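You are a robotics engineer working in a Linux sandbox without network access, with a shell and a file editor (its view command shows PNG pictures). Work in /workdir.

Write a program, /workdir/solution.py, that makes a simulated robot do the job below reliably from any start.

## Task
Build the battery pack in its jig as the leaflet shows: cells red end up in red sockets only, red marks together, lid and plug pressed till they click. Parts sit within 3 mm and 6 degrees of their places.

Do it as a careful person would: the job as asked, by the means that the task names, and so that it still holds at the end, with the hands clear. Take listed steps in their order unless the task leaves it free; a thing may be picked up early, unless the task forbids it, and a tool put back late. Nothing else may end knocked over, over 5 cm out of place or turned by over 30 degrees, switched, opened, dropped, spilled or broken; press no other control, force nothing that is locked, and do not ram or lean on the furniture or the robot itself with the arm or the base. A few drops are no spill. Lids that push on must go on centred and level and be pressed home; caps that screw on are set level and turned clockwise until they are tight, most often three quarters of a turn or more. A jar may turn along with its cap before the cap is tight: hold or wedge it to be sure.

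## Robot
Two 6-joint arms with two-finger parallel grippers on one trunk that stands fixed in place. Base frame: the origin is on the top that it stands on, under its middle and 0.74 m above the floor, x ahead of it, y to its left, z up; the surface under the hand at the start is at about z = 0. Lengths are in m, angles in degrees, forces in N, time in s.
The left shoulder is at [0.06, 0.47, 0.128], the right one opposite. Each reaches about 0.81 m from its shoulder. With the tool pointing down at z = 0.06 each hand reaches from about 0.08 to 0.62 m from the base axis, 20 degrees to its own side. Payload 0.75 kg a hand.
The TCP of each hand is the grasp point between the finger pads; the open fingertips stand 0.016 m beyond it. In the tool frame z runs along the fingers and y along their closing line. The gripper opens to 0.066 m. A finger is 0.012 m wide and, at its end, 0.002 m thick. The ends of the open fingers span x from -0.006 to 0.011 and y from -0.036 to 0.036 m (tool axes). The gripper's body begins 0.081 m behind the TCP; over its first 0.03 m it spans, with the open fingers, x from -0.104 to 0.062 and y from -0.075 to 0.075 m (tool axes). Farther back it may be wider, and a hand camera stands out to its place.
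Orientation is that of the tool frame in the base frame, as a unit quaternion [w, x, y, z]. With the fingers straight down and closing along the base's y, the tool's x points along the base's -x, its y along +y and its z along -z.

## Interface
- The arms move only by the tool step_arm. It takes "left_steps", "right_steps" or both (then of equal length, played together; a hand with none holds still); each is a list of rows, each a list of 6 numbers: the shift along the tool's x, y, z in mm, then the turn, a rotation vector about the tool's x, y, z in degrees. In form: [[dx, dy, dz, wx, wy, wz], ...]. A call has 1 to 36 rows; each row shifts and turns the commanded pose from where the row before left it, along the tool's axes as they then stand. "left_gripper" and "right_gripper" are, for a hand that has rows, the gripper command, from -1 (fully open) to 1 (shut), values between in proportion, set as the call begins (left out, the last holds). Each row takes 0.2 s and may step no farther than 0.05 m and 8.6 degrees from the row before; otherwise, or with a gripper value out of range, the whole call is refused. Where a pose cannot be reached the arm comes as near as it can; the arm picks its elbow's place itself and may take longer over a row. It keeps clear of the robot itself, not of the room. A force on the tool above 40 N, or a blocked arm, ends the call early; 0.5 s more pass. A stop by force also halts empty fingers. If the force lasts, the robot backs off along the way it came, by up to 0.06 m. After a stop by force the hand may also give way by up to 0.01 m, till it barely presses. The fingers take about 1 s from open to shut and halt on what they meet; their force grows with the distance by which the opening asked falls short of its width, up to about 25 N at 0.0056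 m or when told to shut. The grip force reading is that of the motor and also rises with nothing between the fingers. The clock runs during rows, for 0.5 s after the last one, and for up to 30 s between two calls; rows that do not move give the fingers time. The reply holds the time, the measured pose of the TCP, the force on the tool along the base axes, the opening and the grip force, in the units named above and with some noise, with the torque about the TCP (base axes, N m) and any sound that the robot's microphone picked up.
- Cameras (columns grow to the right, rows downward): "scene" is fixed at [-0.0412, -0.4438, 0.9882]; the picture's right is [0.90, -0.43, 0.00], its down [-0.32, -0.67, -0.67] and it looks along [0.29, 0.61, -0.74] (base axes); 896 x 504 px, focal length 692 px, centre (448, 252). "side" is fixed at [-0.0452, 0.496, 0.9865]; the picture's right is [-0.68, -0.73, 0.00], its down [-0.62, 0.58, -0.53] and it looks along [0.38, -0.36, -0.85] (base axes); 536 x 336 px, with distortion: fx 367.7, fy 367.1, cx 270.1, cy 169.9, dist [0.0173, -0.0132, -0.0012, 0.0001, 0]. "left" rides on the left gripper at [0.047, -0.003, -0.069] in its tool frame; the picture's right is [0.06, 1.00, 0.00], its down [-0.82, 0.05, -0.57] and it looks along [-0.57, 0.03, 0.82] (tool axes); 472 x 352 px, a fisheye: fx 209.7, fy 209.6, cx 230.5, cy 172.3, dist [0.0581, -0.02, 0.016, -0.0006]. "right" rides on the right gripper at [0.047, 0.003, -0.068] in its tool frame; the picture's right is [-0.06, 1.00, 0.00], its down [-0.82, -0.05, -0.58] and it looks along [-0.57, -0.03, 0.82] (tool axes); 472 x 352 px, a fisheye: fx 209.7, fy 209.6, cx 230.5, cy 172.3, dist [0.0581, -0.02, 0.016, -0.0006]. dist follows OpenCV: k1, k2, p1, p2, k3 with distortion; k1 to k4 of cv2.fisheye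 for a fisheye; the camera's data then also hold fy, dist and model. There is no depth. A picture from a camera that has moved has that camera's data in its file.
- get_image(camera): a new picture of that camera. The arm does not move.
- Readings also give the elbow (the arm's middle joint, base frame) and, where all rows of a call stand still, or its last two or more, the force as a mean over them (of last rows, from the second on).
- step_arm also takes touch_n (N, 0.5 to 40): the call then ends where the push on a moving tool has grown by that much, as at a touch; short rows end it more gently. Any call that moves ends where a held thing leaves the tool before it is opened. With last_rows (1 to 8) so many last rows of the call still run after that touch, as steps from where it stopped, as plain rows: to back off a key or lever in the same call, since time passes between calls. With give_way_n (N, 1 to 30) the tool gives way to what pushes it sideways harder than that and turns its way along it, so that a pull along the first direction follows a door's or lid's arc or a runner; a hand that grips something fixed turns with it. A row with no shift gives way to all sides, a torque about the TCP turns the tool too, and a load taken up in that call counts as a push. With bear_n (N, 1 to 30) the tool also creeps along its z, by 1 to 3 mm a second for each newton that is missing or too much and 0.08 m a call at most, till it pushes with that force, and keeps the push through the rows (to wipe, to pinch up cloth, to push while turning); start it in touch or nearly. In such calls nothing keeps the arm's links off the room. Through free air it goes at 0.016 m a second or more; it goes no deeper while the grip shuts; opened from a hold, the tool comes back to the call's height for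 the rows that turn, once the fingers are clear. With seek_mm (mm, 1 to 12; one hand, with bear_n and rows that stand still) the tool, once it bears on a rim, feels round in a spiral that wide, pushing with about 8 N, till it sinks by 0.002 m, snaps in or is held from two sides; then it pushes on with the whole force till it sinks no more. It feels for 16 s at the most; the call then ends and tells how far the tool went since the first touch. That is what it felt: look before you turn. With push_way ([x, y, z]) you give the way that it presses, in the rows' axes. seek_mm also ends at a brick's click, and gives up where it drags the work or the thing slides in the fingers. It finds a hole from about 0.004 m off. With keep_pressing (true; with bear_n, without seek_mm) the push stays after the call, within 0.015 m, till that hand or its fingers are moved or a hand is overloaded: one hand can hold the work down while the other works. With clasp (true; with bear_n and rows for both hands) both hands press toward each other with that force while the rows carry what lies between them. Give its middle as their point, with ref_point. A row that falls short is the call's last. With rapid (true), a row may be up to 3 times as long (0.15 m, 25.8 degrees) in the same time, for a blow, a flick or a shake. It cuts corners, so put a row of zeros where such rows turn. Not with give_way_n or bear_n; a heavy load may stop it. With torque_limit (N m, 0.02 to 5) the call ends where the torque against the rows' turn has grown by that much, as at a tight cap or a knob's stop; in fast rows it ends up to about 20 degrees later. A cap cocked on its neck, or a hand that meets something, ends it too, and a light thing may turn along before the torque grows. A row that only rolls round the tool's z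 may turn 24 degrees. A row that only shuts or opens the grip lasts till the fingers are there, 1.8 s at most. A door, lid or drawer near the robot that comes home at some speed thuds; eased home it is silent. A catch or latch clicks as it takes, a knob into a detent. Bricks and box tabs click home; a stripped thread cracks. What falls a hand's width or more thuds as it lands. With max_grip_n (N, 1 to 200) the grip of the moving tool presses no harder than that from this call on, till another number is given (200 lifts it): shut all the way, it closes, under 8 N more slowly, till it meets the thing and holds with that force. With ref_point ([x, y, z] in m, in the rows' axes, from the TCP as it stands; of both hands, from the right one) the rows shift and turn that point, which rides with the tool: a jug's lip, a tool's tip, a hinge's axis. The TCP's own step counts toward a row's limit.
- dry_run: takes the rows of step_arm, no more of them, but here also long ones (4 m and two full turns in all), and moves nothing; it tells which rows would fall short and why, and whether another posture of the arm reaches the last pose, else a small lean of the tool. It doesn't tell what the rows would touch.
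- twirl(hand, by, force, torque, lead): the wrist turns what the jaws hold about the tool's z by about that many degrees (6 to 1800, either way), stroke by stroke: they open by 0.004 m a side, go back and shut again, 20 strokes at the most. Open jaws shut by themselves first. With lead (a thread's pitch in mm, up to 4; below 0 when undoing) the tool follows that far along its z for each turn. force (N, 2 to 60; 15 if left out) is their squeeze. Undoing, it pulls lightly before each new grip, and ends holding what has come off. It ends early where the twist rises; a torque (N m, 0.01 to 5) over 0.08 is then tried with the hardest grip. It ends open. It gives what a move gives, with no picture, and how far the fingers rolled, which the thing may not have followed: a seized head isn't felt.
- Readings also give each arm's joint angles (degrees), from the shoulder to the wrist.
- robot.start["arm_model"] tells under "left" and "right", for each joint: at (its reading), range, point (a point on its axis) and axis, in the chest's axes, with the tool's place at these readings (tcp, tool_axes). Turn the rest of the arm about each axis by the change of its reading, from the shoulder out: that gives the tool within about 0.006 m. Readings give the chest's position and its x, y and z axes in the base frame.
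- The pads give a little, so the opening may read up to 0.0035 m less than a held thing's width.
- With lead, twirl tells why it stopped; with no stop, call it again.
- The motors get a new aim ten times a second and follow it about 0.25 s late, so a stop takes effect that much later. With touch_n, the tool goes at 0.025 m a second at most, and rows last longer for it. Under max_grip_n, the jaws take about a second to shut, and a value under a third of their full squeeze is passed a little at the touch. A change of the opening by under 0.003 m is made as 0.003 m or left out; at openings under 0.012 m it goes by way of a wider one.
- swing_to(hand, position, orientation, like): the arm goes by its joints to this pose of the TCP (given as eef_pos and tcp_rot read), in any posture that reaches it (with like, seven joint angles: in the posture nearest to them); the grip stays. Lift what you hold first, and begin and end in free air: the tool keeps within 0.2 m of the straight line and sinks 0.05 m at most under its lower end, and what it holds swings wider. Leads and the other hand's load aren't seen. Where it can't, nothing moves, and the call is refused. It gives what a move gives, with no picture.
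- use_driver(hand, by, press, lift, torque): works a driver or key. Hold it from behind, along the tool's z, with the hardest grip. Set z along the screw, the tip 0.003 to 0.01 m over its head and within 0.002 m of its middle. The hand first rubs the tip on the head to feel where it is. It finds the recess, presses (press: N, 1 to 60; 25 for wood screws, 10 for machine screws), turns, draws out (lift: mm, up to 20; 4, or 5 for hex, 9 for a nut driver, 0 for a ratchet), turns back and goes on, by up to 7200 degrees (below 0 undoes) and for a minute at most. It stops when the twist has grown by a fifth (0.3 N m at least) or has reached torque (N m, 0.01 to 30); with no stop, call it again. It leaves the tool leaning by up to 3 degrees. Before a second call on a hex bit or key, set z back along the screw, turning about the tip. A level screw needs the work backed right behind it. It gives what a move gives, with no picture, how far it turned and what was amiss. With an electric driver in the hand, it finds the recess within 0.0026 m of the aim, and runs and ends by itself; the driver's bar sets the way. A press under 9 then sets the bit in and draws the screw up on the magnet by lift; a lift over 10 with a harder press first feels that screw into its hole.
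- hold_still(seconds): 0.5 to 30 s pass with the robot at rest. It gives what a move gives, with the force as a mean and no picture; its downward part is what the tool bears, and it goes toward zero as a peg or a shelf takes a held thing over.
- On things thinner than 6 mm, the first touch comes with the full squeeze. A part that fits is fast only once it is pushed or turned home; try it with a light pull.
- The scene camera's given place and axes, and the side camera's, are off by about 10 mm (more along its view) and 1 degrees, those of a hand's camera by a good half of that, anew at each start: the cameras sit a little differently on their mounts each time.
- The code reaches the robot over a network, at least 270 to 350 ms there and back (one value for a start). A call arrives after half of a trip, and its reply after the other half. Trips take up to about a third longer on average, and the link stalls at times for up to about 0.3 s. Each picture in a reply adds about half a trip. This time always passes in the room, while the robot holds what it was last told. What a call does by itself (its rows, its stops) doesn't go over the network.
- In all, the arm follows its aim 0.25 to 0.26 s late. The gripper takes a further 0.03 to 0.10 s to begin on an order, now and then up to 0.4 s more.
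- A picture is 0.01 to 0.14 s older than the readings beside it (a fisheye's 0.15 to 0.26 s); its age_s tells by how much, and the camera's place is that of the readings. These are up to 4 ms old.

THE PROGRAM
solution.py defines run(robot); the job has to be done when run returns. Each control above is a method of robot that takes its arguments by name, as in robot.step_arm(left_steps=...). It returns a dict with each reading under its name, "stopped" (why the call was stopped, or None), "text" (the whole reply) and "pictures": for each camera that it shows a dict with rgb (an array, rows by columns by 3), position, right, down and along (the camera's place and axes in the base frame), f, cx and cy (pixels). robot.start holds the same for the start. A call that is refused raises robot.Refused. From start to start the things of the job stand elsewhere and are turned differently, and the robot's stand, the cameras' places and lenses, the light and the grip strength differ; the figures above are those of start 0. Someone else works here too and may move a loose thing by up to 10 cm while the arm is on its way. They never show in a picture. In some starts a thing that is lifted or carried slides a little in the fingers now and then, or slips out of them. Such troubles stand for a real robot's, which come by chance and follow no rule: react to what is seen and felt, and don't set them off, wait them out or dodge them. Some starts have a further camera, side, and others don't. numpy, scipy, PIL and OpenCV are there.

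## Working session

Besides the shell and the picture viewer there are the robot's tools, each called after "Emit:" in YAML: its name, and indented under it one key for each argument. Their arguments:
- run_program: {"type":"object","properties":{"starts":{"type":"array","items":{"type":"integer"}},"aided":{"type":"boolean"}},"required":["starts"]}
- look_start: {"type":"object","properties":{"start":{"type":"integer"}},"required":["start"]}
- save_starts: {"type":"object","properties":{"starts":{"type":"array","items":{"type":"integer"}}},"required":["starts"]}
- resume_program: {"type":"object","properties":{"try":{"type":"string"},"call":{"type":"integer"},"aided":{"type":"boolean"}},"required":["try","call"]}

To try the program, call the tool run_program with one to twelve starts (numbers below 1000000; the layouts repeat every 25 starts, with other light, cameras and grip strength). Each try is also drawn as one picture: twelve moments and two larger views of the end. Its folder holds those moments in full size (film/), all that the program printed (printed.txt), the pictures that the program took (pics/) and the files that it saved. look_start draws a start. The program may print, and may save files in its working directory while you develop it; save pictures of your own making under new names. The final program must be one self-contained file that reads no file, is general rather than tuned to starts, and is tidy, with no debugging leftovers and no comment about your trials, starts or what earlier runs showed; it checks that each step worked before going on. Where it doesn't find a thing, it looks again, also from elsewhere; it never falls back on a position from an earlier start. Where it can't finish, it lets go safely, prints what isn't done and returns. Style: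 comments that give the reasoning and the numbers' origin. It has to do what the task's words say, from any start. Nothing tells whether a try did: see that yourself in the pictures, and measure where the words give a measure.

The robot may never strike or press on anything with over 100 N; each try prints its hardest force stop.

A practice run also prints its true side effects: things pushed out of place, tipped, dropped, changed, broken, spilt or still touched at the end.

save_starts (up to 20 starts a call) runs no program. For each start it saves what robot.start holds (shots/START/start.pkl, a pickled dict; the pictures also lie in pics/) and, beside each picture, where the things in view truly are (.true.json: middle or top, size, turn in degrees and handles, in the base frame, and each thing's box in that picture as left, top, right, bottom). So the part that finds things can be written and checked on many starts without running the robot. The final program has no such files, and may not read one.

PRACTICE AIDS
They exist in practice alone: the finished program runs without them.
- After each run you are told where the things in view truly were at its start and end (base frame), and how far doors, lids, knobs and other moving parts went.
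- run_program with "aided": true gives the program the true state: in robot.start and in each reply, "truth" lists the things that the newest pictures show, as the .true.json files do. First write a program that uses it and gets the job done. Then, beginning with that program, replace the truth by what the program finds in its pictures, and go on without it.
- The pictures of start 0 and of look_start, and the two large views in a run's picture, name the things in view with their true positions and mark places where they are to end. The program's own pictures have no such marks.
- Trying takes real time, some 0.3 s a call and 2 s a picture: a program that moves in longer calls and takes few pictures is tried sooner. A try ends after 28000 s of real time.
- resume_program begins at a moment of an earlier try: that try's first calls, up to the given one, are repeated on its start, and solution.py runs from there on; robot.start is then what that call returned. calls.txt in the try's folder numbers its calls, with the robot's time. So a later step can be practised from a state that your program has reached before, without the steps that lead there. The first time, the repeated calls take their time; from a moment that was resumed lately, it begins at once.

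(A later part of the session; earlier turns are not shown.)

```bash
cd /workdir && sed -n 1,290p src/g_job.py
```

```text
# ---------------------------------------------------------------- the job

# Waist angle, distance from the shoulder's axis and pitch of nine views that cover the mat.
SCAN = [(-5, 0.2, -12), (-5, 0.33, -5), (-15, 0.44, 0), (-38, 0.5, 10), (-40, 0.37, 0), (-45, 0.22, -12),
        (-72, 0.24, -10), (-72, 0.38, 0), (-62, 0.5, 10)]
# Yaw, pitch and roll of views of the jig that tell the joints' offsets from the camera's.
JIG_VIEWS = [(-90, 0, 0), (-135, 10, 0), (-45, -10, 20), (0, 20, 0), (45, 0, -15), (90, 0, 0)]
SEAT_VIEWS = [(-90, 0, 0), (-20, 0, 0)]


def looking_at(point, R, distance):
    """The tool pose that shows the point in the picture's upper half, clear of the fingers."""
    return pose(R, point - R @ apply(MOUNT, np.array([0, -0.4, 0.917]) * distance))


class Step:
    """One part to put in: its possible seats in its host's frame, and two heights above the seat
    in mm: where it can first catch on a rim, and where it is let go. A part that latches has
    press: the height of its top in its own frame and the fingers' opening for pressing it, in mm."""

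    def __init__(self, label, name, shape, seats, rim, let_go, red_up=True, press=None):
        self.label, self.name, self.shape, self.seats = label, name, shape, seats
        self.rim, self.let_go, self.red_up, self.press = rim, let_go, red_up, press


def seats_at(x, y, z, step, turned=np.eye(4)):
    return [flat(x * MM, y * MM, z * MM, yaw) @ turned for yaw in turns(step)]


JIG_FLOOR = 8
STEPS = [
    Step("base", "base", BASE, seats_at(0, 0, JIG_FLOOR, 360), 8.5, 0),
    # A cell is let go 10 mm deep in its socket, with the fingers still above its neighbours.
    *[Step(f"cell {k + 1}", "cell", CELL, seats_at(x, y, 43, 15, np.eye(4) if red else UPSIDE_DOWN), 22, 12.5, red)
      for k, (x, y, red) in enumerate(SOCKETS)],
    Step("casing", "casing", CASING, seats_at(0, 0, 8, 180), 22, 0),
    # The lid is pressed in its middle, astride the plug's socket.
    Step("lid", "lid", LID, seats_at(0, 0, 78, 360), 7.5, 0, press=(13, 26)),
    Step("plug", "plug", PLUG, seats_at(LID_SOCKET_X, 0, 105.6, 180), 7.3, 0, press=(15, 0)),
]
# For each attempt at a seat, in mm: how far ahead to aim, and how wide to feel round on the rim
# after a miss. The camera is least sure along its view, and that way a part tips in the fingers
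# rather than slide along the rim.
ATTEMPTS = [(0, 0), (0, 0), (1.3, 0), (-1.3, 0), (0, 3), (2.2, 0), (-2.2, 0), (1, 4), (-1, 4), (0, 5)]


class Job:
    def __init__(self, robot):
        self.arm = Arm(robot)
        self.fixed = [Thing("foot", ARM_FOOT, pose(p=SHOULDER * [1, 1, 0])),
                      Thing("pole", CAMERA_POLE, pose(p=X * 0.035))]
        self.things, self.unsure, self.wanted = [], [], dict(WANTED)
        self.table = self.jig = self.pack = None
        self.held = self.grasp = self.origin = self.gripped = self.in_hand = None

    # ------------------------------------------------------------ looking

    def look(self):
        view = View(self.arm.snap(), self.arm)
        if self.held:
            self.held.T = self.arm.tool @ self.in_hand
        return view

    def views_from(self, poses):
        views = []
        for T in filter(reachable, poses):
            self.travel(T)
            views.append(self.look())
        return views

    def scan(self):
        return self.views_from([pose(hand(waist * DEG, pitch * DEG),
                                     SHOULDER * [1, 1, 0] + rot(Z * waist * DEG) @ (radius, 0, 0.2))
                                for waist, radius, pitch in SCAN])

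    def calibrate(self):
        """Find the jig, and by it the arm's and the camera's errors. Returns the views taken."""
        def sight(view, T, doubt, reaches):
            fit = track(JIG, T, [view], doubt, reaches=reaches)
            fit.T = inv(view.camera) @ fit.T
            return [(view.q, fit)] if fit.quality > 0.55 and fit.count > 150 else []

        def hunt(view):
            score, x, y, yaw = Chart([view], self.table, (0.12, 0.05), (0.55, 0.4)).search(
                THE_JIG.pattern, THE_JIG.yaws, 1, 0.05)[0]
            T = flat(x, y, 0, yaw)
            return sight(view, T, spread(15, 15, 4, 6), (12, 8, 5, 3, 2, 2)) if score > 0.55 else []

        def solve(sightings):
            if len(sightings) < 3:
                raise Trouble("the jig was not found")
            q, fit = max(sightings, key=lambda s: s[1].quality * s[1].count)
            T = self.arm.true(q) @ self.arm.mount @ fit.T
            jig = calibrate(self.arm, sightings, fingers, flat(*T[:2, 3], 0, heading(T)))[0]
            for view in views:
                view.update()
            return jig

        views = self.scan()
        self.table, fingers = table_colour(views), fit_fingers(views)
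        self.arm.mount = inv(fingers.T)
        for view in views:
            view.update()
        sightings = sum(map(hunt, views), [])
        if not sightings:
            raise Trouble("the jig was not found")
        q, fit = max(sightings, key=lambda s: s[1].quality * s[1].count)
        middle = (self.arm.true(q) @ self.arm.mount @ fit.T)[:3, 3] * [1, 1, 0]
        near = self.views_from([looking_at(middle, hand(*np.array(angles) * DEG), 0.235) for angles in JIG_VIEWS])
        views += near
        jig = solve(sightings + sum(map(hunt, near), []))
        jig = solve(sum((sight(view, jig, spread(3, 3, 1, 1), (5, 3, 2, 2)) for view in views), []))
        self.jig = Thing("jig", JIG, jig)
        self.things = [self.jig]
        return views

    def survey(self, views):
        """Find all that is not yet in the jig anew."""
        chart = Chart(views, self.table, *BENCH)
        if len(self.fixed) == 2:
            score, x, y, yaw = chart.search(LEAFLET_PATTERN, np.arange(-12, 13) * DEG, 1, 0.05)[0]
            self.fixed.append(Thing("leaflet", LEAFLET, flat(x, y, 0, yaw) @ LEAFLET_LEAN))
        self.things = [self.jig] + ([self.pack] if self.pack else []) + self.unsure
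        for kinds, level in [(KINDS, 0), (FALLEN, 0)] + [(KINDS + FALLEN, level) for level in LEVELS[1:]]:
            for name, count in self.wanted.items():
                count -= sum(thing.name == name for thing in self.things)
                if count > 0 and not (level and "stand" in name):
                    self.things += detect(chart, [k for k in kinds if k.name == name], count, self.things, level)

    def fit(self, thing, views, doubt, reaches, but=None):
        """Track a thing in the views; doubt is given in the table's axes."""
        axes = thing.T[:3, :3].T ** 2
        doubt = np.sqrt(np.r_[axes @ doubt[:3] ** 2, axes @ doubt[3:] ** 2])
        return track(thing.shape, thing.T, views, doubt, neighbours(self.things, thing.T, but or thing), reaches)

    def refit(self, thing, views, doubt, reaches=(8, 5, 3, 2, 2)):
        """Correct a thing's pose, and say whether it is there."""
        fit = self.fit(thing, views, doubt, reaches)
        if fit.quality > 0.42:
            thing.T = fit.T
        return fit.quality > 0.42

    @property
    def host(self):
        return self.pack or self.jig

    def refit_host(self, views):
        """Jig and pack stand level at a known height, which one camera could only guess at."""
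        self.host.T = flat(*self.host.T[:2, 3], JIG_FLOOR * MM * bool(self.pack), heading(self.host.T))
        loose = self.held is not None and self.held.name == "plug"  # seen from the side and close by
        return self.refit(self.host, views, spread(1, 1, 0.5, 0.7) if loose else spread(1, 0.1, 0.1, 0.7), (5, 3, 2, 2))

    def holding(self):
        """The pads give up to 3.5 mm, so the opening reads less than the thing's width."""
        return self.held and not self.arm.dropped and -5 < self.arm.opening / MM - self.grasp.width < 2

    def check_grip(self, least=0.2):
        """See how the thing sits in the fingers now. Returns the view.

        One camera judges distance poorly, so the thing is taken to be where it was gripped, unless
        it fits the picture clearly better slid down, or turned about the line between the pads.
        """
        view, held = self.look(), self.held
        if not self.holding():
            raise Trouble(f"the {held.name} is not in the fingers")

        def loosely(starts):
            return max((self.fit(Thing(held.name, held.shape, T), [view], spread(4, 4, 6, 6), (16, 10, 6, 4, 2, 2), held)
                        for T in starts), key=lambda fit: fit.quality)

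        held.T = self.arm.tool @ self.gripped
        fit = stayed = self.fit(held, [view], spread(1, 0.3, 0.4, 1), (5, 3, 2, 2))
        slid = loosely([held.T, shifted(held.T, -Z * 0.006)])
        if slid.quality > max(fit.quality + 0.12, 0.35):
            fit = slid
        if fit.quality < 0.4:
            hinge = self.arm.tool @ pose(p=PINCH)
            turned = loosely(hinge @ pose(rot(Y * a * DEG)) @ inv(hinge) @ held.T for a in range(-90, 91, 15) if a)
            if turned.quality > fit.quality + 0.25:
                fit = turned
        if fit.quality < least:
            raise Trouble(f"the {held.name} is not seen in the fingers")
        held.T, self.in_hand = fit.T, inv(self.arm.tool) @ fit.T
        if fit is not stayed:
            self.gripped = self.in_hand
        return view

    # ------------------------------------------------------------ moving about

    def obstacles(self, but=None):
        return [(t.shape, t.T) for t in self.fixed + self.things if t is not but]

    def carried(self, T):
        """The hand at this pose, and what it holds."""
        return [(hand_shape(FULL_OPENING), T)] + ([(self.held.shape, T @ self.in_hand)] if self.held else [])

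    def lifted(self, T):
        floor = max([TRAVEL] + [highest(t.shape, t.T) + 0.012 for t in self.things + self.unsure if t is not self.held])
        return shifted(T, Z * max(0, floor - min(lowest(*part) for part in self.carried(T))))

    def expect(self, done):
        if not done:
            raise Trouble(self.arm.reply["stopped"].partition(": ")[2].partition(";")[0])

    def rise(self):
        goal = self.lifted(self.arm.tool)
        if goal[2, 3] > self.arm.tool[2, 3] + 3 * MM:
            self.expect(self.arm.line(goal))

    def travel(self, T):
        """Straight up, then over everything to T (or above it), pulling in where the leaflet is near."""
        self.rise()
        a, b = self.arm.q, self.arm.joints(self.lifted(T))

        def path(share, pull):
            return self.lifted(self.arm.true(swept(a, b, share, pull)))

        def room(pull):
            return min(gap(*part, thing.shape, thing.T) for share in np.linspace(0.1, 0.9, 9)
                       for part in self.carried(path(share, pull)) for thing in self.fixed)

        pull = next((pull for pull in (0, 0.04, -0.04, 0.08, 0.12) if room(pull) > 0.012), 0)
        self.expect(self.arm.follow(lambda share: self.arm.joints(path(share, pull)), 0.04))

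    # ------------------------------------------------------------ taking and putting

    def pick(self, thing, grasp):
        """Look from above and again from close by, since the thing may have been moved; then take it."""
        arm = self.arm
        self.travel(shifted(thing.T @ grasp.T, Z * 0.05))
        before = thing.T
        if not self.refit(thing, [self.look()], spread(4, 1, 1, 4)) or norm((thing.T - before)[:3, 3]) > 0.008:
            raise Trouble(f"the {thing.name} is not where it was")
        self.expect(arm.line(shifted(thing.T @ grasp.T, Z * 0.03)))
        if not self.refit(thing, [self.look()], spread(2, 0.7, 0.7, 2), (5, 3, 2, 2)):
            raise Trouble(f"the {thing.name} is not where it was")
        if grasp.opening < FULL_OPENING:
            arm.grip(grasp.opening)
        goal = thing.T @ grasp.T
        arm.settle(shifted(goal, Z * 0.03), PINCH, close=0.8 * MM)
        if not arm.lower(goal):
            raise Trouble(f"a finger met something beside the {thing.name}")
        arm.grip(0)
        # Closing has brought the thing to the middle between the fingers.
        self.in_hand = inv(arm.tool) @ thing.T
        self.in_hand = self.gripped = shifted(self.in_hand, -Y * apply(self.in_hand @ grasp.T, PINCH)[1])
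        self.held, self.grasp, self.origin, self.unsure = thing, grasp, thing.T, []
        if not self.holding():
            raise Trouble(f"the fingers did not close on the {thing.name}")
        self.expect(arm.line(shifted(arm.tool, Z * 0.03), 0.008, touching=True))
        self.check_grip()

    def let_go(self):
        """Open no wider than the grasp needs, and only open fully once the fingers are clear."""
        arm, opening = self.arm, self.grasp.opening
        self.held.T = arm.tool @ self.in_hand
        self.held = None
        arm.grip(min(opening, 30) if self.grasp.width < 25 else opening)
        self.expect(arm.line(shifted(arm.tool, Z * 0.03), 0.01))
        if opening < FULL_OPENING:
            arm.grip(FULL_OPENING)

    def putting_at(self, T):
        """The tool's pose that sets the held thing down at T; higher where the fingertips would touch first."""
        tool = T @ inv(self.in_hand)
        return shifted(tool, Z * max(0, MM - lowest(hand_shape(self.grasp.opening), tool)))

    def free_spot(self, grasps, later):
        """A pose on the mat for what is held: clear of other things and easy to take, also later.

        If there is none, the thing goes back to where it came from.
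        """
        thing, obstacles = self.held, self.obstacles(self.held)
        firm = [grasp for grasp in grasps if grasp.firm and grasp.cost < 1]
        best, least = self.origin, np.inf
        for T in resting_poses(thing):
            tool = self.putting_at(T)
            fall = (tool @ self.in_hand - T)[2, 3] / MM
            room = fall < 5 and reachable(tool) and \
                min(gap(thing.shape, T, *obstacle, 0.02) for obstacle in obstacles + later)
            if room > 0.008:
                cost = (0.02 - room) / 0.004 + fall / 4 + strain(tool, TRAVEL, self.grasp.opening, obstacles)
                if cost < least - 1:
                    cost += min(30, best_grasp(Thing(thing.name, thing.shape, T), firm, obstacles + later)[1])
                if cost < least - 1:
                    best, least = T, cost
                if least < 5:
                    break
        return best
```

```bash
cd /workdir && sed -n 290,560p src/g_job.py; cat tails/dbg.py; cat build.py
```

```text
    def set_down(self, grasps, later=()):
        thing, T = self.held, self.free_spot(grasps, list(later))
        self.travel(self.putting_at(T))
        self.check_grip(least=0)
        self.expect(self.arm.line(shifted(self.putting_at(T), Z * 0.02)))
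        self.arm.lower(shifted(self.putting_at(T), -Z * 0.002))
        self.let_go()
        thing.T = flat(*thing.T[:2, 3], 0, 0) @ pose(T[:3, :3], Z * T[2, 3])

    def take(self, step):
        """Get a part for this step into a firm grasp; one that lies badly is moved first.

        A part that is perched on the seat is in any other's way, so it is the one to take.
        """
        def cost(thing):
            grasp, least = best_grasp(thing, grasps, self.obstacles(thing))
            # Cells that stand the right way up go first, since a lying one can serve either way.
            return least + 20 * (1 - thing.T[2, 2] * (1 if step.red_up else -1)), grasp, thing

        grasps = grasps_of(step.name, step.red_up)
        for _ in range(3):
            choices = [cost(thing) for thing in self.unsure or self.things if thing.name == step.name]
            if not choices:
                raise Trouble(f"no {step.name} is to be seen")
            _, grasp, thing = min(choices, key=lambda choice: choice[0])
            if grasp is None:
                raise Trouble(f"the {step.name} lies where the hand can't get at it")
            self.pick(thing, grasp)
            if grasp.firm:
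                return
            self.set_down(grasps)
        raise Trouble(f"the {step.name} could not be brought into reach")

    def choose_seat(self, step):
        """The seat that suits the hand best; best of all if the fingers could follow the part right down."""
        def cost(seat):
            tool, opening = self.host.T @ seat @ inv(self.in_hand), min(self.grasp.opening, round(self.grasp.width) + 9)
            obstacles = self.obstacles(self.held)
            return strain(shifted(tool, Z * step.let_go * MM), 0.04, opening, obstacles) + \
                0.3 * min(10, strain(tool, 0.04, round(self.grasp.width), obstacles))

        least, seat = min(((cost(seat), seat) for seat in step.seats), key=lambda choice: choice[0])
        if least == np.inf:
            raise Trouble(f"the {step.name} can't be put in as it is held")
        return seat

    def over(self, seat, height):
        """The tool's pose that holds the part so many mm above its seat."""
        return shifted(self.host.T @ seat, Z * height * MM) @ inv(self.in_hand)

    def height(self, seat):
        return (self.arm.tool @ self.in_hand - self.host.T @ seat)[2, 3] / MM

    def foot(self, T):
        """Where the held part's lower end, which goes in first, is with the tool at T."""
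        part = T @ self.in_hand
        return np.r_[apply(part, self.held.shape.middle)[:2], lowest(self.held.shape, part)]

    def line_up(self, T, close):
        self.arm.settle(T, apply(inv(T), self.foot(T)), close)

    def approach(self, step):
        """Line the part up high above its seat and come straight down, past posts and cells.

        Returns the seat; None if the part has turned in the fingers or met something on the way.
        """
        seat = self.choose_seat(step)
        self.travel(self.over(seat, step.rim))
        self.refit_host([self.check_grip()])
        above = self.lifted(self.over(seat, step.rim))
        if angle_between(self.arm.tool, above) > 5 * DEG:
            return None
        self.expect(self.arm.line(above))
        self.line_up(above, 0.8 * MM)
        return seat if self.arm.lower(self.over(seat, step.rim + 3)) else None

    def aim(self, step, seat):
        """Look again and line the part up 3 mm over the rim. There is no room for a large correction."""
        self.refit_host([self.check_grip()])
        start, here = self.over(seat, step.rim + 3), self.arm.tool
        if norm(apply(start @ inv(here), self.foot(here))[:2] - self.foot(here)[:2]) > 4 * MM or \
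                angle_between(start, here) > 8 * DEG:
            return False
        if angle_between(start, here) > 2 * DEG:
            self.arm.line(start, 0.004)
        self.line_up(start, 0.5 * MM)
        return True

    def insert(self, step):
        """The joints stick and slip by about 1 mm at the hand, which is all the play the parts have.
        So a miss is normal: lift, and try the next of the ATTEMPTS."""
        put_in, seat = self.plug_in if step.name == "plug" else self.feel_in, None
        for ahead, radius in ATTEMPTS:
            seat = self.approach(step) if seat is None else seat
            if seat is not None:
                aimed = shifted(seat, ahead * MM * self.host.T[:3, :3].T @ np.cross(self.arm.tool[:3, 1], Z))
                if not self.aim(step, aimed):
                    seat = None
                elif put_in(step, aimed, radius):
                    self.things.remove(self.held)
                    self.unsure = [self.held]
                    return self.let_go()
                else:
                    self.arm.line(self.over(seat, step.rim + 3), 0.004, touching=True)
        raise Trouble(f"the {step.name} did not go in")

    def feel_in(self, step, seat, radius):
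        """From just above the rim, get the part into its opening. How deep it gets tells if it is in."""
        arm = self.arm
        arm.line(self.over(seat, step.rim - 6.5), 0.004, touching=True)
        depth = step.rim - self.height(seat)
        entered = depth > 5.5 or depth > 3.5 and arm.reply["left_ft_force"][2] < 7
        if radius and not entered and not arm.clicked:
            arm.seek(radius, 9)
            entered = step.rim - self.height(seat) > 5
        if entered and not arm.clicked:
            arm.line(shifted(arm.tool, Z * ((step.let_go or -3) - self.height(seat)) * MM), 0.004, touching=True)
            if not step.let_go and self.height(seat) > 2 and not arm.clicked:
                arm.seek(4, 9)  # a long part can tip in the fingers, one end in and one on the rim
            self.check_grip()
        return arm.clicked or entered and self.height(seat) < step.let_go + 4

    def plug_in(self, step, seat, radius):
        """The plug meets its catch 2 mm in, so its height says little: feel round and push till it clicks.

        If it is held from the sides and still doesn't click, it is left standing, to be pressed.
        """
        arm = self.arm
        arm.line(self.over(seat, step.rim - 5), 0.004, touching=True)
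        if not arm.clicked:
            arm.seek(radius or 2, 18)
        return arm.clicked or radius and "it sank" in (arm.reply["stopped"] or "")

    def inspect(self, step):
        """Look at the seat from two sides. Returns the views, the part if it is seen there, and
        how many mm its highest corner is above the seat (inf if it is 2.5 mm aside or leans by 6 degrees)."""
        seat = self.host.T @ step.seats[0]
        views = self.views_from([looking_at(apply(seat, step.shape.middle), hand(*np.array(angles) * DEG), 0.2)
                                 for angles in SEAT_VIEWS])
        fit = max((self.fit(Thing(step.name, step.shape, shifted(seat, Z * up * MM)), views, spread(2, 4, 3, 3),
                            (8, 5, 3, 2, 2)) for up in (0, step.rim / 2, step.rim)), key=lambda f: f.quality)
        if fit.quality < 0.45:
            return views, None, np.inf
        off = (fit.T - seat)[:3, 3] / MM
        true = norm(off[:2]) < 2.5 and fit.T[:3, 2] @ seat[:3, 2] > np.cos(6 * DEG)
        height = off[2] + np.abs(fit.T[2, :2]) @ step.shape.reach[:2] / MM
        return views, Thing(step.name, step.shape, fit.T), height if true else np.inf

    def press(self, part, top, opening):
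        """Push down with the fingertips till it clicks. The arm gives 1 mm to 1.5 N, so 26 mm is 39 N."""
        arm = self.arm
        arm.grip(opening)
        touch = flat(*part.T[:3, 3], heading(self.pack.T)) @ Grasp((0, 0, top + 3.5), 0, 0, 0, 0, 0).T
        self.travel(shifted(touch, Z * 0.012))
        self.expect(arm.line(shifted(touch, Z * 0.008)))
        arm.settle(shifted(touch, Z * 0.008), PINCH)
        for depth in range(2, 27, 4):
            aim = arm.joints(shifted(touch, -Z * depth * MM))
            if not arm.play([aim + arm.lag(aim, arm.way) + arm.bias] * 3) or arm.clicked:
                break
        arm.line(shifted(touch, Z * 0.03), 0.004, touching=True)
        arm.grip(FULL_OPENING)

    def secure(self, step):
        """Whether the part is home, after pressing if need be; it then counts as part of the pack.

        A click is proof. A part that looks home is never taken again: latched, it would lift the pack.
        """
        self.things = [thing for thing in self.things if thing not in self.unsure]
        views, part, height = self.inspect(step)
        self.unsure, home = [part] if part else [], height < step.rim / 2
        if step.press and height < step.rim + 1.5:
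            for _ in range(3 if home else 1):
                if not self.arm.clicked:
                    self.press(part, *step.press)
                    views, part, height = self.inspect(step)
                    self.unsure = [part] if part else []
        if not (home or height < step.rim / 2 or step.press and self.arm.clicked):
            return False
        if self.pack:
            self.pack.shape = self.pack.shape.joined(step.shape, step.seats[0])
        else:
            self.pack = Thing("pack", BASE, part.T)
            self.things.append(self.pack)
        self.wanted[step.name] -= 1
        self.unsure = []
        self.refit_host(views)
        return True

    def come_clear(self):
        """After trouble: what is still held is set down, not dropped, and the hand goes up empty."""
        arm = self.arm
        if self.holding() and not arm.clicked:
            self.set_down(grasps_of(self.held.name))
        if self.held:
            self.things.remove(self.held)
            self.held = None
        if arm.opening < 0.06:
            arm.grip(min(FULL_OPENING, arm.opening / MM + 9))
        self.rise()
        arm.grip(FULL_OPENING)

    def persist(self, label, work, tries=8):
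        """Do the work; after trouble come clear and try again. It is told whether this is a new try."""
        for again in range(tries):
            try:
                if again:
                    self.come_clear()
                return work(again)
            except Trouble as trouble:
                print(f"{label}: {trouble}")
        raise Trouble(f"gave up on the {label}")

    def mount(self, step, again):
        if again and self.secure(step):
            return
        if again or step.name in ("casing", "lid", "plug"):  # things may have been moved meanwhile
            self.survey(self.scan())
        self.take(step)
        self.insert(step)
        if not self.secure(step):
            raise Trouble("it is not in its seat")

    def clear_plug(self, again):
        """A plug that the finished pack would hem in is moved while there is still room."""
        if again:
            self.survey(self.scan())
        finished = functools.reduce(lambda shape, step: shape.joined(step.shape, step.seats[0]), STEPS[1:], BASE)
        later = [(finished, self.jig.T @ STEPS[0].seats[0])]
        grasps = grasps_of("plug")
        for plug in [t for t in self.things if t.name == "plug"]:
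            staying = [(t.shape, t.T) for t in self.fixed + self.things if t.name not in [s.name for s in STEPS]]
            if best_grasp(plug, grasps, staying + later)[1] > 8:
                grasp, cost = best_grasp(plug, grasps, self.obstacles(plug))
                if grasp:
                    self.pick(plug, grasp)
                    self.set_down(grasps, later)


def run(robot):
    job, left = Job(robot), [step.label for step in STEPS]
    park_right_arm(robot)
    try:
        job.persist("jig", lambda again: job.survey(job.calibrate()), 3)
        job.persist("plug", job.clear_plug)
        for step in STEPS:
            job.arm.clicked = False
            job.persist(step.label, functools.partial(job.mount, step))
            left.remove(step.label)
            if step.press and not job.arm.clicked:
                left.append(f"the click of the {step.label}")
    except Trouble as trouble:
        print(f"Stopped: {trouble}.")
    with contextlib.suppress(Trouble):
        job.persist("hand", lambda again: job.come_clear(), 2)
    print(f"Not done: {', '.join(left)}." if left else "The battery pack is built.")
import pickle,time,traceback,builtins
np.set_printoptions(precision=1,suppress=True,linewidth=200)
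U6=np.r_[[1e3]*3,[57.3]*3]
LOGF=open('log.txt','w'); PICS=[]; JOB=[]; TRUTH=[]
def say(*a): builtins.print(*a,file=LOGF); LOGF.flush()
def print(*a): say('PRINT',*a); builtins.print(*a)
def wrapm(cls,name,before=None,after=None):
    f=getattr(cls,name)
    def g(self,*a,**k):
        s=before(self,*a,**k) if before else None
        r=f(self,*a,**k)
        if after: after(self,r,s,*a,**k)
        return r
    setattr(cls,name,g)
def _fit(self,f,s,thing,views,*a):
    T=thing.T; say(f'   fit {thing.name}{"(held)" if thing is self.held else ""} pic{len(PICS)-1} q{f.quality:.2f} n{f.count}',np.r_[f.T[:3,3]-T[:3,3],log6(f.T@inv(T))[3:]]*U6,'at',f.T[:3,3]*1e3)
    nm=lambda t: t.name if t.name!='pack' else t.shape.solids
    for v in views:
        L=PICS[v.index]['fits']; old=[x for x in L if x[3]==thing.name]
        if not old or old[0][4]<f.quality:
            L[:]=[x for x in L if x[3]!=thing.name]+[(nm(thing),f.T,[(nm(t),t.T) for t in self.things if t is not thing and norm(t.middle-thing.middle)<.15],thing.name,f.quality)]
wrapm(Job,'fit',after=_fit)
wrapm(Job,'look',after=lambda self,v,s:setattr(v,'index',len(PICS)-1))
class Spy:
    def __init__(self,robot): self.r=robot; self.truth=None
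    def __getattr__(self,n): return getattr(self.r,n)
    def get_image(self,**k):
        r=self.r.get_image(**k); self.truth=r.get('truth'); return r
wrapm(Arm,'snap',after=lambda self,d,s:PICS.append(dict(pic=d,q=self.q.copy(),opening=self.opening,fits=[],t=self.reply['time'],truth=self.robot.truth)))
def offs():
    j=JOB[0]; self=j.arm
    if j.held and j.jig and getattr(j,'step',None) and j.step.name==j.held.name and norm((self.tool@j.in_hand-j.jig.T)[:2,3])<.05:
        T=self.tool@j.in_hand; S=j.host.T@j.step.seats[0]; foot={'cell':-.035*(2*j.step.red_up-1),'plug':-.015}.get(j.step.name,0)
        return np.r_[(apply(T,Z*foot)-apply(S,Z*foot))*1e3,np.cross(S[:3,2],T[:3,2])[:2]*57.3,((heading(T)-heading(S)+np.pi/2)%np.pi*57.3-90)*(j.step.name!='cell')]
    return ''
def _line(self,ok,s,T,step=.02,touching=False):
    import sys
    if sys._getframe(2).f_code.co_name in('feel_in','plug_in','move_to_height'): say('  line',s,'->',offs(),'F',self.reply['left_ft_force'])
wrapm(Arm,'line',before=lambda *a,**k:offs(),after=_line)
def _call(self,ok,s,rows,aim,**o):
    r=self.reply; j=JOB[0]
    odd=[l[:150] for l in r['text'].split('\n') if l and not l.startswith(('time','left_','right_','chest','left joints','stopped'))]
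    if not ok or (o and 'left_gripper' not in o) or odd:
        e=offs()
        if 'left the tool' in (r['stopped'] or ''):
            import sys; f=sys._getframe(); st=[]
            while f: st.append(f.f_code.co_name); f=f.f_back
            say(' DROP',j.held and j.held.name,f"+{r['time']-GRIP[0]:.0f}s",[n for n in st if n in('pick','rise','travel','insert','feel_in','plug_in','set_down','lower')][:2],'at',j.held and apply(self.tool@j.in_hand,j.held.shape.middle)*1e3)
        say(f'  call t{r["time"]}',{k:v for k,v in o.items() if k!='push_way'},(r['stopped'] or '')[:110],odd or '','open',r['left_opening'],'F',r['left_ft_force'],e)
wrapm(Arm,'call',after=_call)
wrapm(Job,'__init__',before=lambda self,robot:JOB.append(self))
wrapm(Job,'mount',before=lambda self,st,again:(setattr(self,'step',st),again or say('STEP',st.label,'t',self.arm.reply['time'])))
wrapm(Job,'pick',before=lambda self,t,g:say(' PICK',t.name,t.middle*1e3,'firm' if g.firm else 'FETCH',g.width,g.opening,'tilt',round(np.arccos(-(t.T@g.T)[2,2])/DEG),'cost',round(g.cost+strain(t.T@g.T,TRAVEL,g.opening,self.obstacles(t)),1),'q',(ik(t.T@g.T)/DEG).round()))
wrapm(Job,'set_down',before=lambda self,*a:self.held,after=lambda self,r,t,*a:say(' SETDOWN',t.name,t.middle*1e3))
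wrapm(Job,'survey',after=lambda self,r,s,v:say(' SURVEY pic',len(PICS)-1,'; '.join(f"{t.name}{'' if t.name!='cell' else round(t.T[2,2])} {(t.middle*1e3).round().astype(int)}" for t in self.things+self.fixed[2:])))
wrapm(Job,'inspect',after=lambda self,r,s,st:say(' INSPECT',bool(r[2]<st.rim/2),round(r[2],1),r[1] and (r[1].T-self.host.T@st.seats[0])[:3,3]*1e3,'pic',len(PICS)-1))
wrapm(Job,'press',after=lambda self,*a:say(' PRESS',self.arm.clicked,self.arm.reply['time']))
NAMES={'pack base':'base','pack cell':'cell','pack casing':'casing','contact lid':'lid','safety plug':'plug','cell stand':'cell stand','plug stand':'plug stand'}
def _cmp(self,r,s,views):
    seen=[]; A=pose(p=SHOULDER)@flat(0,0,0,wrap(heading(self.jig.T)+np.pi/2))@pose(p=-SHOULDER)
    for v in views:
        for t in PICS[v.index].get('truth') or []:
            if t['name'] in NAMES and not any(u['name']==t['name'] and norm(np.subtract(u['centre'],t['centre']))<.004 for u in seen): seen.append(t)
    for t in seen:
        d=min([norm(u.middle-apply(A,np.array(t['centre']))) for u in self.things if u.name==NAMES[t['name']]]+[9])
        inpack=self.pack and norm((self.jig.T[:3,3]-apply(A,np.array(t['centre'])))[:2])<.04 and (t['tilt']<3 or t['tilt']>177)
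        odd=5<t['tilt']<80 or 100<t['tilt']<175 or (t['tilt']>80 and t['name'] not in('pack cell','safety plug')) or (t['name']=='pack cell' and 80<=t['tilt']<=100)
        if (d>.016 and not inpack) or (odd and t['name']!='safety plug'): say(' TRUTH','MISSED' if d>.016 else 'odd',t['name'],t['centre'],'tilt',t['tilt'],'yaw',t['yaw'],'pic',len(PICS)-1)
wrapm(Job,'survey',after=_cmp)
GRIP=[0]
wrapm(Arm,'grip',after=lambda self,r,s,o:GRIP.__setitem__(0,self.reply['time']) if o==0 else None)
wrapm(Job,'check_grip',before=lambda self,**k:self.gripped,after=lambda self,r,g,**k:self.gripped is g or say(' SLID',self.held.name,f"+{self.arm.reply['time']-GRIP[0]:.0f}s",np.r_[apply(self.gripped@inv(g),PINCH)-PINCH,log6(self.gripped@inv(g))[3:]]*U6,'pic',len(PICS)-1))
_run=run
def run(robot):
    t0=time.process_time()
    try: _run(Spy(robot))
    except Exception: say(traceback.format_exc()); builtins.print('CRASH')
    job=JOB[0]; a=job.arm; say('END t',a.reply['time'],'cpu',round(time.process_time()-t0))
    pickle.dump(dict(pics=PICS,cal=(a.mount,a.offset,a.flex),table=job.table,things=[(t.name,t.T) for t in job.things+job.fixed]),open('log.pkl','wb'))
import sys,glob
parts=[open(f).read().strip('\n') for f in sorted(glob.glob('/workdir/src/[a-z]_*.py'))]
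if len(sys.argv)>1 and sys.argv[1]=='lib':
    open('/workdir/dev/lib.py','w').write('\n\n\n'.join(parts)+'\n'); sys.exit()
open('/workdir/dev/lib.py','w').write('\n\n\n'.join(parts)+'\n')
parts+=[open('/workdir/tails/'+f+'.py').read().strip('\n') for f in sys.argv[1:]]
open('/workdir/solution.py','w').write('\n\n\n'.join(parts)+'\n')
```

```bash
cd /workdir && cat dev/t_det.py; cat dev/t_job.py; cat dev/summ.py; cat dev/show.py; cat dev/dims.py | head -40; cat dev/ed.py; grep -n "DROP\|PRINT\|TRUTH" runs/020_start12/log.txt | head -20
```

```text
"""python dev/t_det.py NNN.. : first survey of logged tries against the truth"""
from tru import *
import glob
np.set_printoptions(precision=1)
def survey(D,V):
    j=Job.__new__(Job); j.table=D['table']; j.jig=Thing('jig',JIG,D['things'][0][1]); j.pack=None; j.unsure=[]; j.wanted=dict(WANTED); j.fixed=[0,0]; j.survey(V); return j
if __name__=='__main__':
 for pre in sys.argv[1:]:
  for r in sorted(glob.glob(f'/workdir/runs/{pre}*/log.pkl')):
    run=r.split('/')[3]; D,arm,view=loadrun(run); A=aligner(D); j=survey(D,[view(i) for i in range(15)]); tr={}
    for p in D['pics'][:15]:
        for t in p['truth']:
            if t['name'] in NAMES: tr[(t['name'],*t['centre'])]=t
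    E=[];msg=[]
    for t in tr.values():
        c=apply(A,np.array(t['centre'])); m=[x for x in j.things if x.name==NAMES[t['name']] and norm(x.middle-c)<.012]
        if not m: msg.append(('MISS',t['name'],t['centre'])); continue
        E.append((m[0].middle-c)*1e3)
        if t['name']=='safety plug': msg.append(('plug',E[-1],'roll',round(np.arcsin(min(1,abs(m[0].T[2,0])))/DEG),'tilt',round(np.arccos(m[0].T[2,2])/DEG),t['tilt'],t['foot_top_z']))
    print(run,len(j.things),'rms',np.sqrt(np.mean(np.square(E),0)),*msg,flush=True)
"""offline: the job's decisions on true layouts, no robot. python dev/t_job.py [layouts]"""
from t_plan import *
import lib
def jig_x(i):
    for t in lay.things(i):
        if t['name']=='leaflet' and t['centre'][1]<0: return t['centre'][0]-.319
    return {t['name']:t['centre'][0] for t in lay.things(i)}['flight camera']-.065
class A: clicked=False
class Fake(Job):
    def __init__(s,i):
        W=world(i); s.fixed=[t for t in W if t.name in('foot','pole','leaflet')]; s.jig=Thing('jig',JIG,flat(jig_x(i),.215,0,-np.pi/2))
        s.things=[s.jig]+[t for t in W if t not in s.fixed]; s.pack=s.held=None; s.msg=[]; s.arm=A(); s.unsure=[]
        if len(s.fixed)<3: s.fixed.append(Thing('leaflet',LEAFLET,flat(jig_x(i)+.319-.096,.215,0,0)@LEAFLET_LEAN))
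    def pick(s,t,g):
        c=g.cost+strain(t.T@g.T,TRAVEL,g.opening,s.obstacles(t)); s.held,s.grasp,s.in_hand,s.origin=t,g,inv(g.T),t.T
        if c>3.5 or not g.firm: s.msg.append(f"{t.name}{'' if g.firm else '*'} c{c:.0f} w{g.width:.0f} t{np.arccos(-(t.T@g.T)[2,2])/DEG:.0f}")
    def set_down(s,grasps,later=()):
        t0=time.time(); T=s.free_spot(grasps,list(later)); s.msg.append(f'->{(T[:2,3]*1e3).round().astype(int)}'+f' {time.time()-t0:.0f}s'*(time.time()-t0>3)); s.held.T=T; s.held=None
    def put(s,step):
        seat=s.choose_seat(step); tool=s.host.T@seat@inv(s.in_hand)
        c=strain(shifted(tool,Z*step.let_go*MM),.04,min(s.grasp.opening,round(s.grasp.width)+9),s.obstacles(s.held))
        if c>7: s.msg.append(f'seat {step.label} c{c:.0f}')
        s.things.remove(s.held); s.held=None
        if s.pack: s.pack.shape=s.pack.shape.joined(step.shape,step.seats[0])
        else: s.pack=Thing('pack',BASE,s.jig.T@step.seats[0]); s.things.append(s.pack)
def play(j,hook=None):
    try:
        j.clear_plug(0)
        for step in STEPS:
            j.take(step)
            if hook: hook(j,step)
            j.put(step)
    except Trouble as e: j.msg.append(f'TROUBLE {e}')
if __name__=='__main__':
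  for i in (map(int,sys.argv[1:]) if sys.argv[1:] else range(25)):
    j=Fake(i); t0=time.time(); n=len(j.things); play(j); print(i,f'{time.time()-t0:.0f}s n{n}','; '.join(j.msg),flush=True)
"""python dev/summ.py NNN : one compact line per try"""
import sys,glob,re
for d in sorted(glob.glob(f'/workdir/runs/{sys.argv[1]}*'),key=lambda d:int(d.split('start')[1])):
    try: L=open(d+'/log.txt').read().split('\n')
    except: print(d,'no log'); continue
    out=[]; n=0; sk=0; cur='pre'
    def flush():
        if notes or (cur!='pre' and (n!=1 or sk>(cur=='plug'))): out.append(f"{cur}:{n}{'s'*sk}"+(''.join(notes)))
    notes=[]
    for l in L:
        if l.startswith('STEP'): flush(); cur=l.split(' t ')[0][5:].replace('cell ','c'); n=0; sk=0; notes=[]
        elif l.startswith('  line'):
            m=re.findall(r'\[([^\]]*)\]',l)
            if len(m)==3:
                a,b=float(m[0].split()[2]),float(m[1].split()[2]); rim={'base':8.5,'lid':7.5,'plug':7.3}.get(cur,22)
                if a>rim and b<a-.5: n+=1
        elif 'seek_mm' in l: sk+=1
        elif 'FETCH' in l: notes.append('(F'+l.split()[1][:2]+')')
        elif l.startswith('PRINT') and 'built' not in l and 'left the tool' not in l: notes.append('<'+l[6:].split(': ',1)[1][:35]+'>')
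        elif l.startswith(' DROP'): notes.append('[DROP '+' '.join(l.split(' at ')[0].split()[2:]).replace(chr(39),'')+']')
        elif l.startswith(' SLID'): notes.append('~'+l.split()[2])
        elif l.startswith(' TRUTH'): notes.append('['+l[7:].split(' yaw')[0]+']')
        elif 'Traceback' in l: notes.append('CRASH')
        elif 'heard' in l and 'snap' not in l: notes.append('{'+l.split('heard: ')[1][:8].strip("']")+'}')
        elif 'INSPECT False' in l: notes.append('!')
        elif l.startswith(' PRESS'): notes.append('P' if 'True' in l else 'p')
    flush(); out=[re.sub(r'((?:[<\[!(][^<>]*?){1,4}>)\1+',r'\1xN',o) for o in out]; print(d.split('_')[1],'BUILT' if any('built' in l for l in L) else 'FAILED',' '.join(out),*[l[4:] for l in L if l.startswith('END')])
"""python dev/show.py RUN pic,pic,... [scale] [cols] [crop]  -> /tmp/s.png with the logged fits drawn"""
from t_cal import *
SH=dict(jig=JIG,base=BASE,casing=CASING,lid=LID,cell=CELL,plug=PLUG); SH['cell stand']=CELL_STAND; SH['plug stand']=PLUG_STAND
def loadrun(run):
    import glob
    D=pickle.load(open(sorted(glob.glob(f'/workdir/runs/{run}*/log.pkl'),key=len)[0],'rb')); arm=Arm(R0); arm.mount,arm.offset,arm.flex=D['cal']
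    def view(i):
        p=D['pics'][i]; arm.q=p['q']; arm.opening=p['opening']; return View(p['pic'],arm)
    return D,arm,view
def shp(s): return SH[s] if isinstance(s,str) else Shape(s)
if __name__=='__main__':
    D,arm,view=loadrun(sys.argv[1]); sc=float(sys.argv[3]) if len(sys.argv)>3 else 1.5; cols=int(sys.argv[4]) if len(sys.argv)>4 else 2; crop=int(sys.argv[5]) if len(sys.argv)>5 else None
    ims=[]
    for i in map(int,sys.argv[2].split(',')):
        im=draw(view(i),[(shp(n),T,[(shp(m),U) for m,U in o]) for n,T,o,*_ in D['pics'][i]['fits']],sc=sc,crop=crop).copy()
        cv2.putText(im,str(i),(5,20),0,.7,(255,255,0),2); ims.append(im)
    while len(ims)%cols: ims.append(ims[0]*0)
    cv2.imwrite('/tmp/s.png',np.vstack([np.hstack(ims[k:k+cols]) for k in range(0,len(ims),cols)])[...,::-1])
from t_cal import *
from scipy.spatial import cKDTree
CAL=pickle.load(open('/tmp/cal.pkl','rb'))
def ready(run):
    D,arm,V=load(run); arm.mount,arm.offset,arm.flex,jig,table=CAL[run]
    for v in V: v.update()
    tr={}
    for l in D['log']:
        for t in l['truth'] or []: tr[(t['name'],*t['centre'])]=t
    return list(tr.values()),arm,V,jig,table
def truthpose(t):
    c=t['centre']; T=flat(c[0],c[1],0,t['yaw']*DEG)
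    if t['name']=='safety plug': return flat(*c,t['yaw']*DEG)@pose(rot(X*np.pi/2))
    if t['name']=='pack cell': return flat(c[0],c[1],c[2]-.035,0)
    return T
def align(run,tr,jig):
    # the waist offset turns my world about the shoulder
    a=wrap(heading(jig)+np.pi/2); return pose(p=SHOULDER)@flat(0,0,0,a)@pose(p=-SHOULDER)
def gather(name,runs=RUNS):
    out=[]
    for run in runs:
        tr,arm,V,jig,table=ready(run); A=align(run,tr,jig)
        for t in tr:
            if t['name']==name: out.append([run,A@truthpose(t),[v for v in V if v.tag==name],V,t])
    return out
def fitdims(maker,d,free,G,doubt,rounds=5):
    d={k:v+.0013*(i+1)**1.5 for i,(k,v) in enumerate(d.items())}
    for rnd in range(rounds):
        sh=Shape(maker(d)); alts=[Shape(maker({**d,k:d[k]+1e-6})) for k in free]
        A=np.eye(len(free))*.05; b=np.zeros(len(free)); qs=[]; rs=[]; wide=rnd<rounds-3
        for g in G:
            if not g[2]: continue
            f=track(sh,g[1],g[2],doubt,reaches=(6,4,3) if wide else (3,2)); g[1]=T=f.T; qs.append(f.quality); rows=[]
            for i,v in enumerate(g[2]):
                P,px,n,c=visible_edges(v,sh,T,())
                if len(P)<10: continue
                C=inv(v.camera)@T; eye=inv(C)[:3,3]; k=cKDTree(sh.seen_from(eye)).query(P)[1]; off,w=find_edges(v.contrast,px,n,c,4 if wide else 2)
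                K=np.stack([((v.project(apply(C,a.seen_from(eye)[k]))-px)*n).sum(1)/1e-6 for a in alts],1)
                J=edge_slopes(v,C,P,n); JJ=np.zeros((len(P),6+2*len(g[2]))); JJ[:,:6]=J; JJ[:,6+2*i:8+2*i]=n
                rows.append((K,JJ,off,w/(1+(off/(2 if wide else .7))**2)**2))
class Ed:
    def __init__(s,p): s.p='/workdir/'+p; s.s=open(s.p).read()
    def rep(s,a,b):
        assert s.s.count(a)==1,(s.s.count(a),a)
        s.s=s.s.replace(a,b); return s
    def cut(s,a,b,new=''):
        i=s.s.index(a); j=s.s.index(b,i); old=s.s[i:j]; s.s=s.s[:i]+new+s.s[j:]; return old
    def save(s): open(s.p,'w').write(s.s)
200: DROP casing +7s ['travel', 'insert'] at [212.1 170.  142.1]
202:PRINT casing: the held thing left the tool
208: TRUTH MISSED pack casing [0.121, 0.124, 0.03] tilt 90 yaw -45.0 pic 97
209:PRINT casing: no casing is to be seen
215: TRUTH MISSED pack casing [0.121, 0.124, 0.03] tilt 90 yaw -45.0 pic 108
216:PRINT casing: no casing is to be seen
222: TRUTH MISSED pack casing [0.121, 0.124, 0.03] tilt 90 yaw -45.0 pic 119
223:PRINT casing: no casing is to be seen
229: TRUTH MISSED pack casing [0.121, 0.124, 0.03] tilt 90 yaw -45.0 pic 130
230:PRINT casing: no casing is to be seen
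236: TRUTH MISSED pack casing [0.121, 0.124, 0.03] tilt 90 yaw -45.0 pic 141
237:PRINT casing: no casing is to be seen
243: TRUTH MISSED pack casing [0.121, 0.124, 0.03] tilt 90 yaw -45.0 pic 152
244:PRINT casing: no casing is to be seen
250: TRUTH MISSED pack casing [0.121, 0.124, 0.03] tilt 90 yaw -45.0 pic 163
251:PRINT casing: no casing is to be seen
252:PRINT Stopped: gave up on the casing.
253:PRINT Not done: casing, lid, plug.
```

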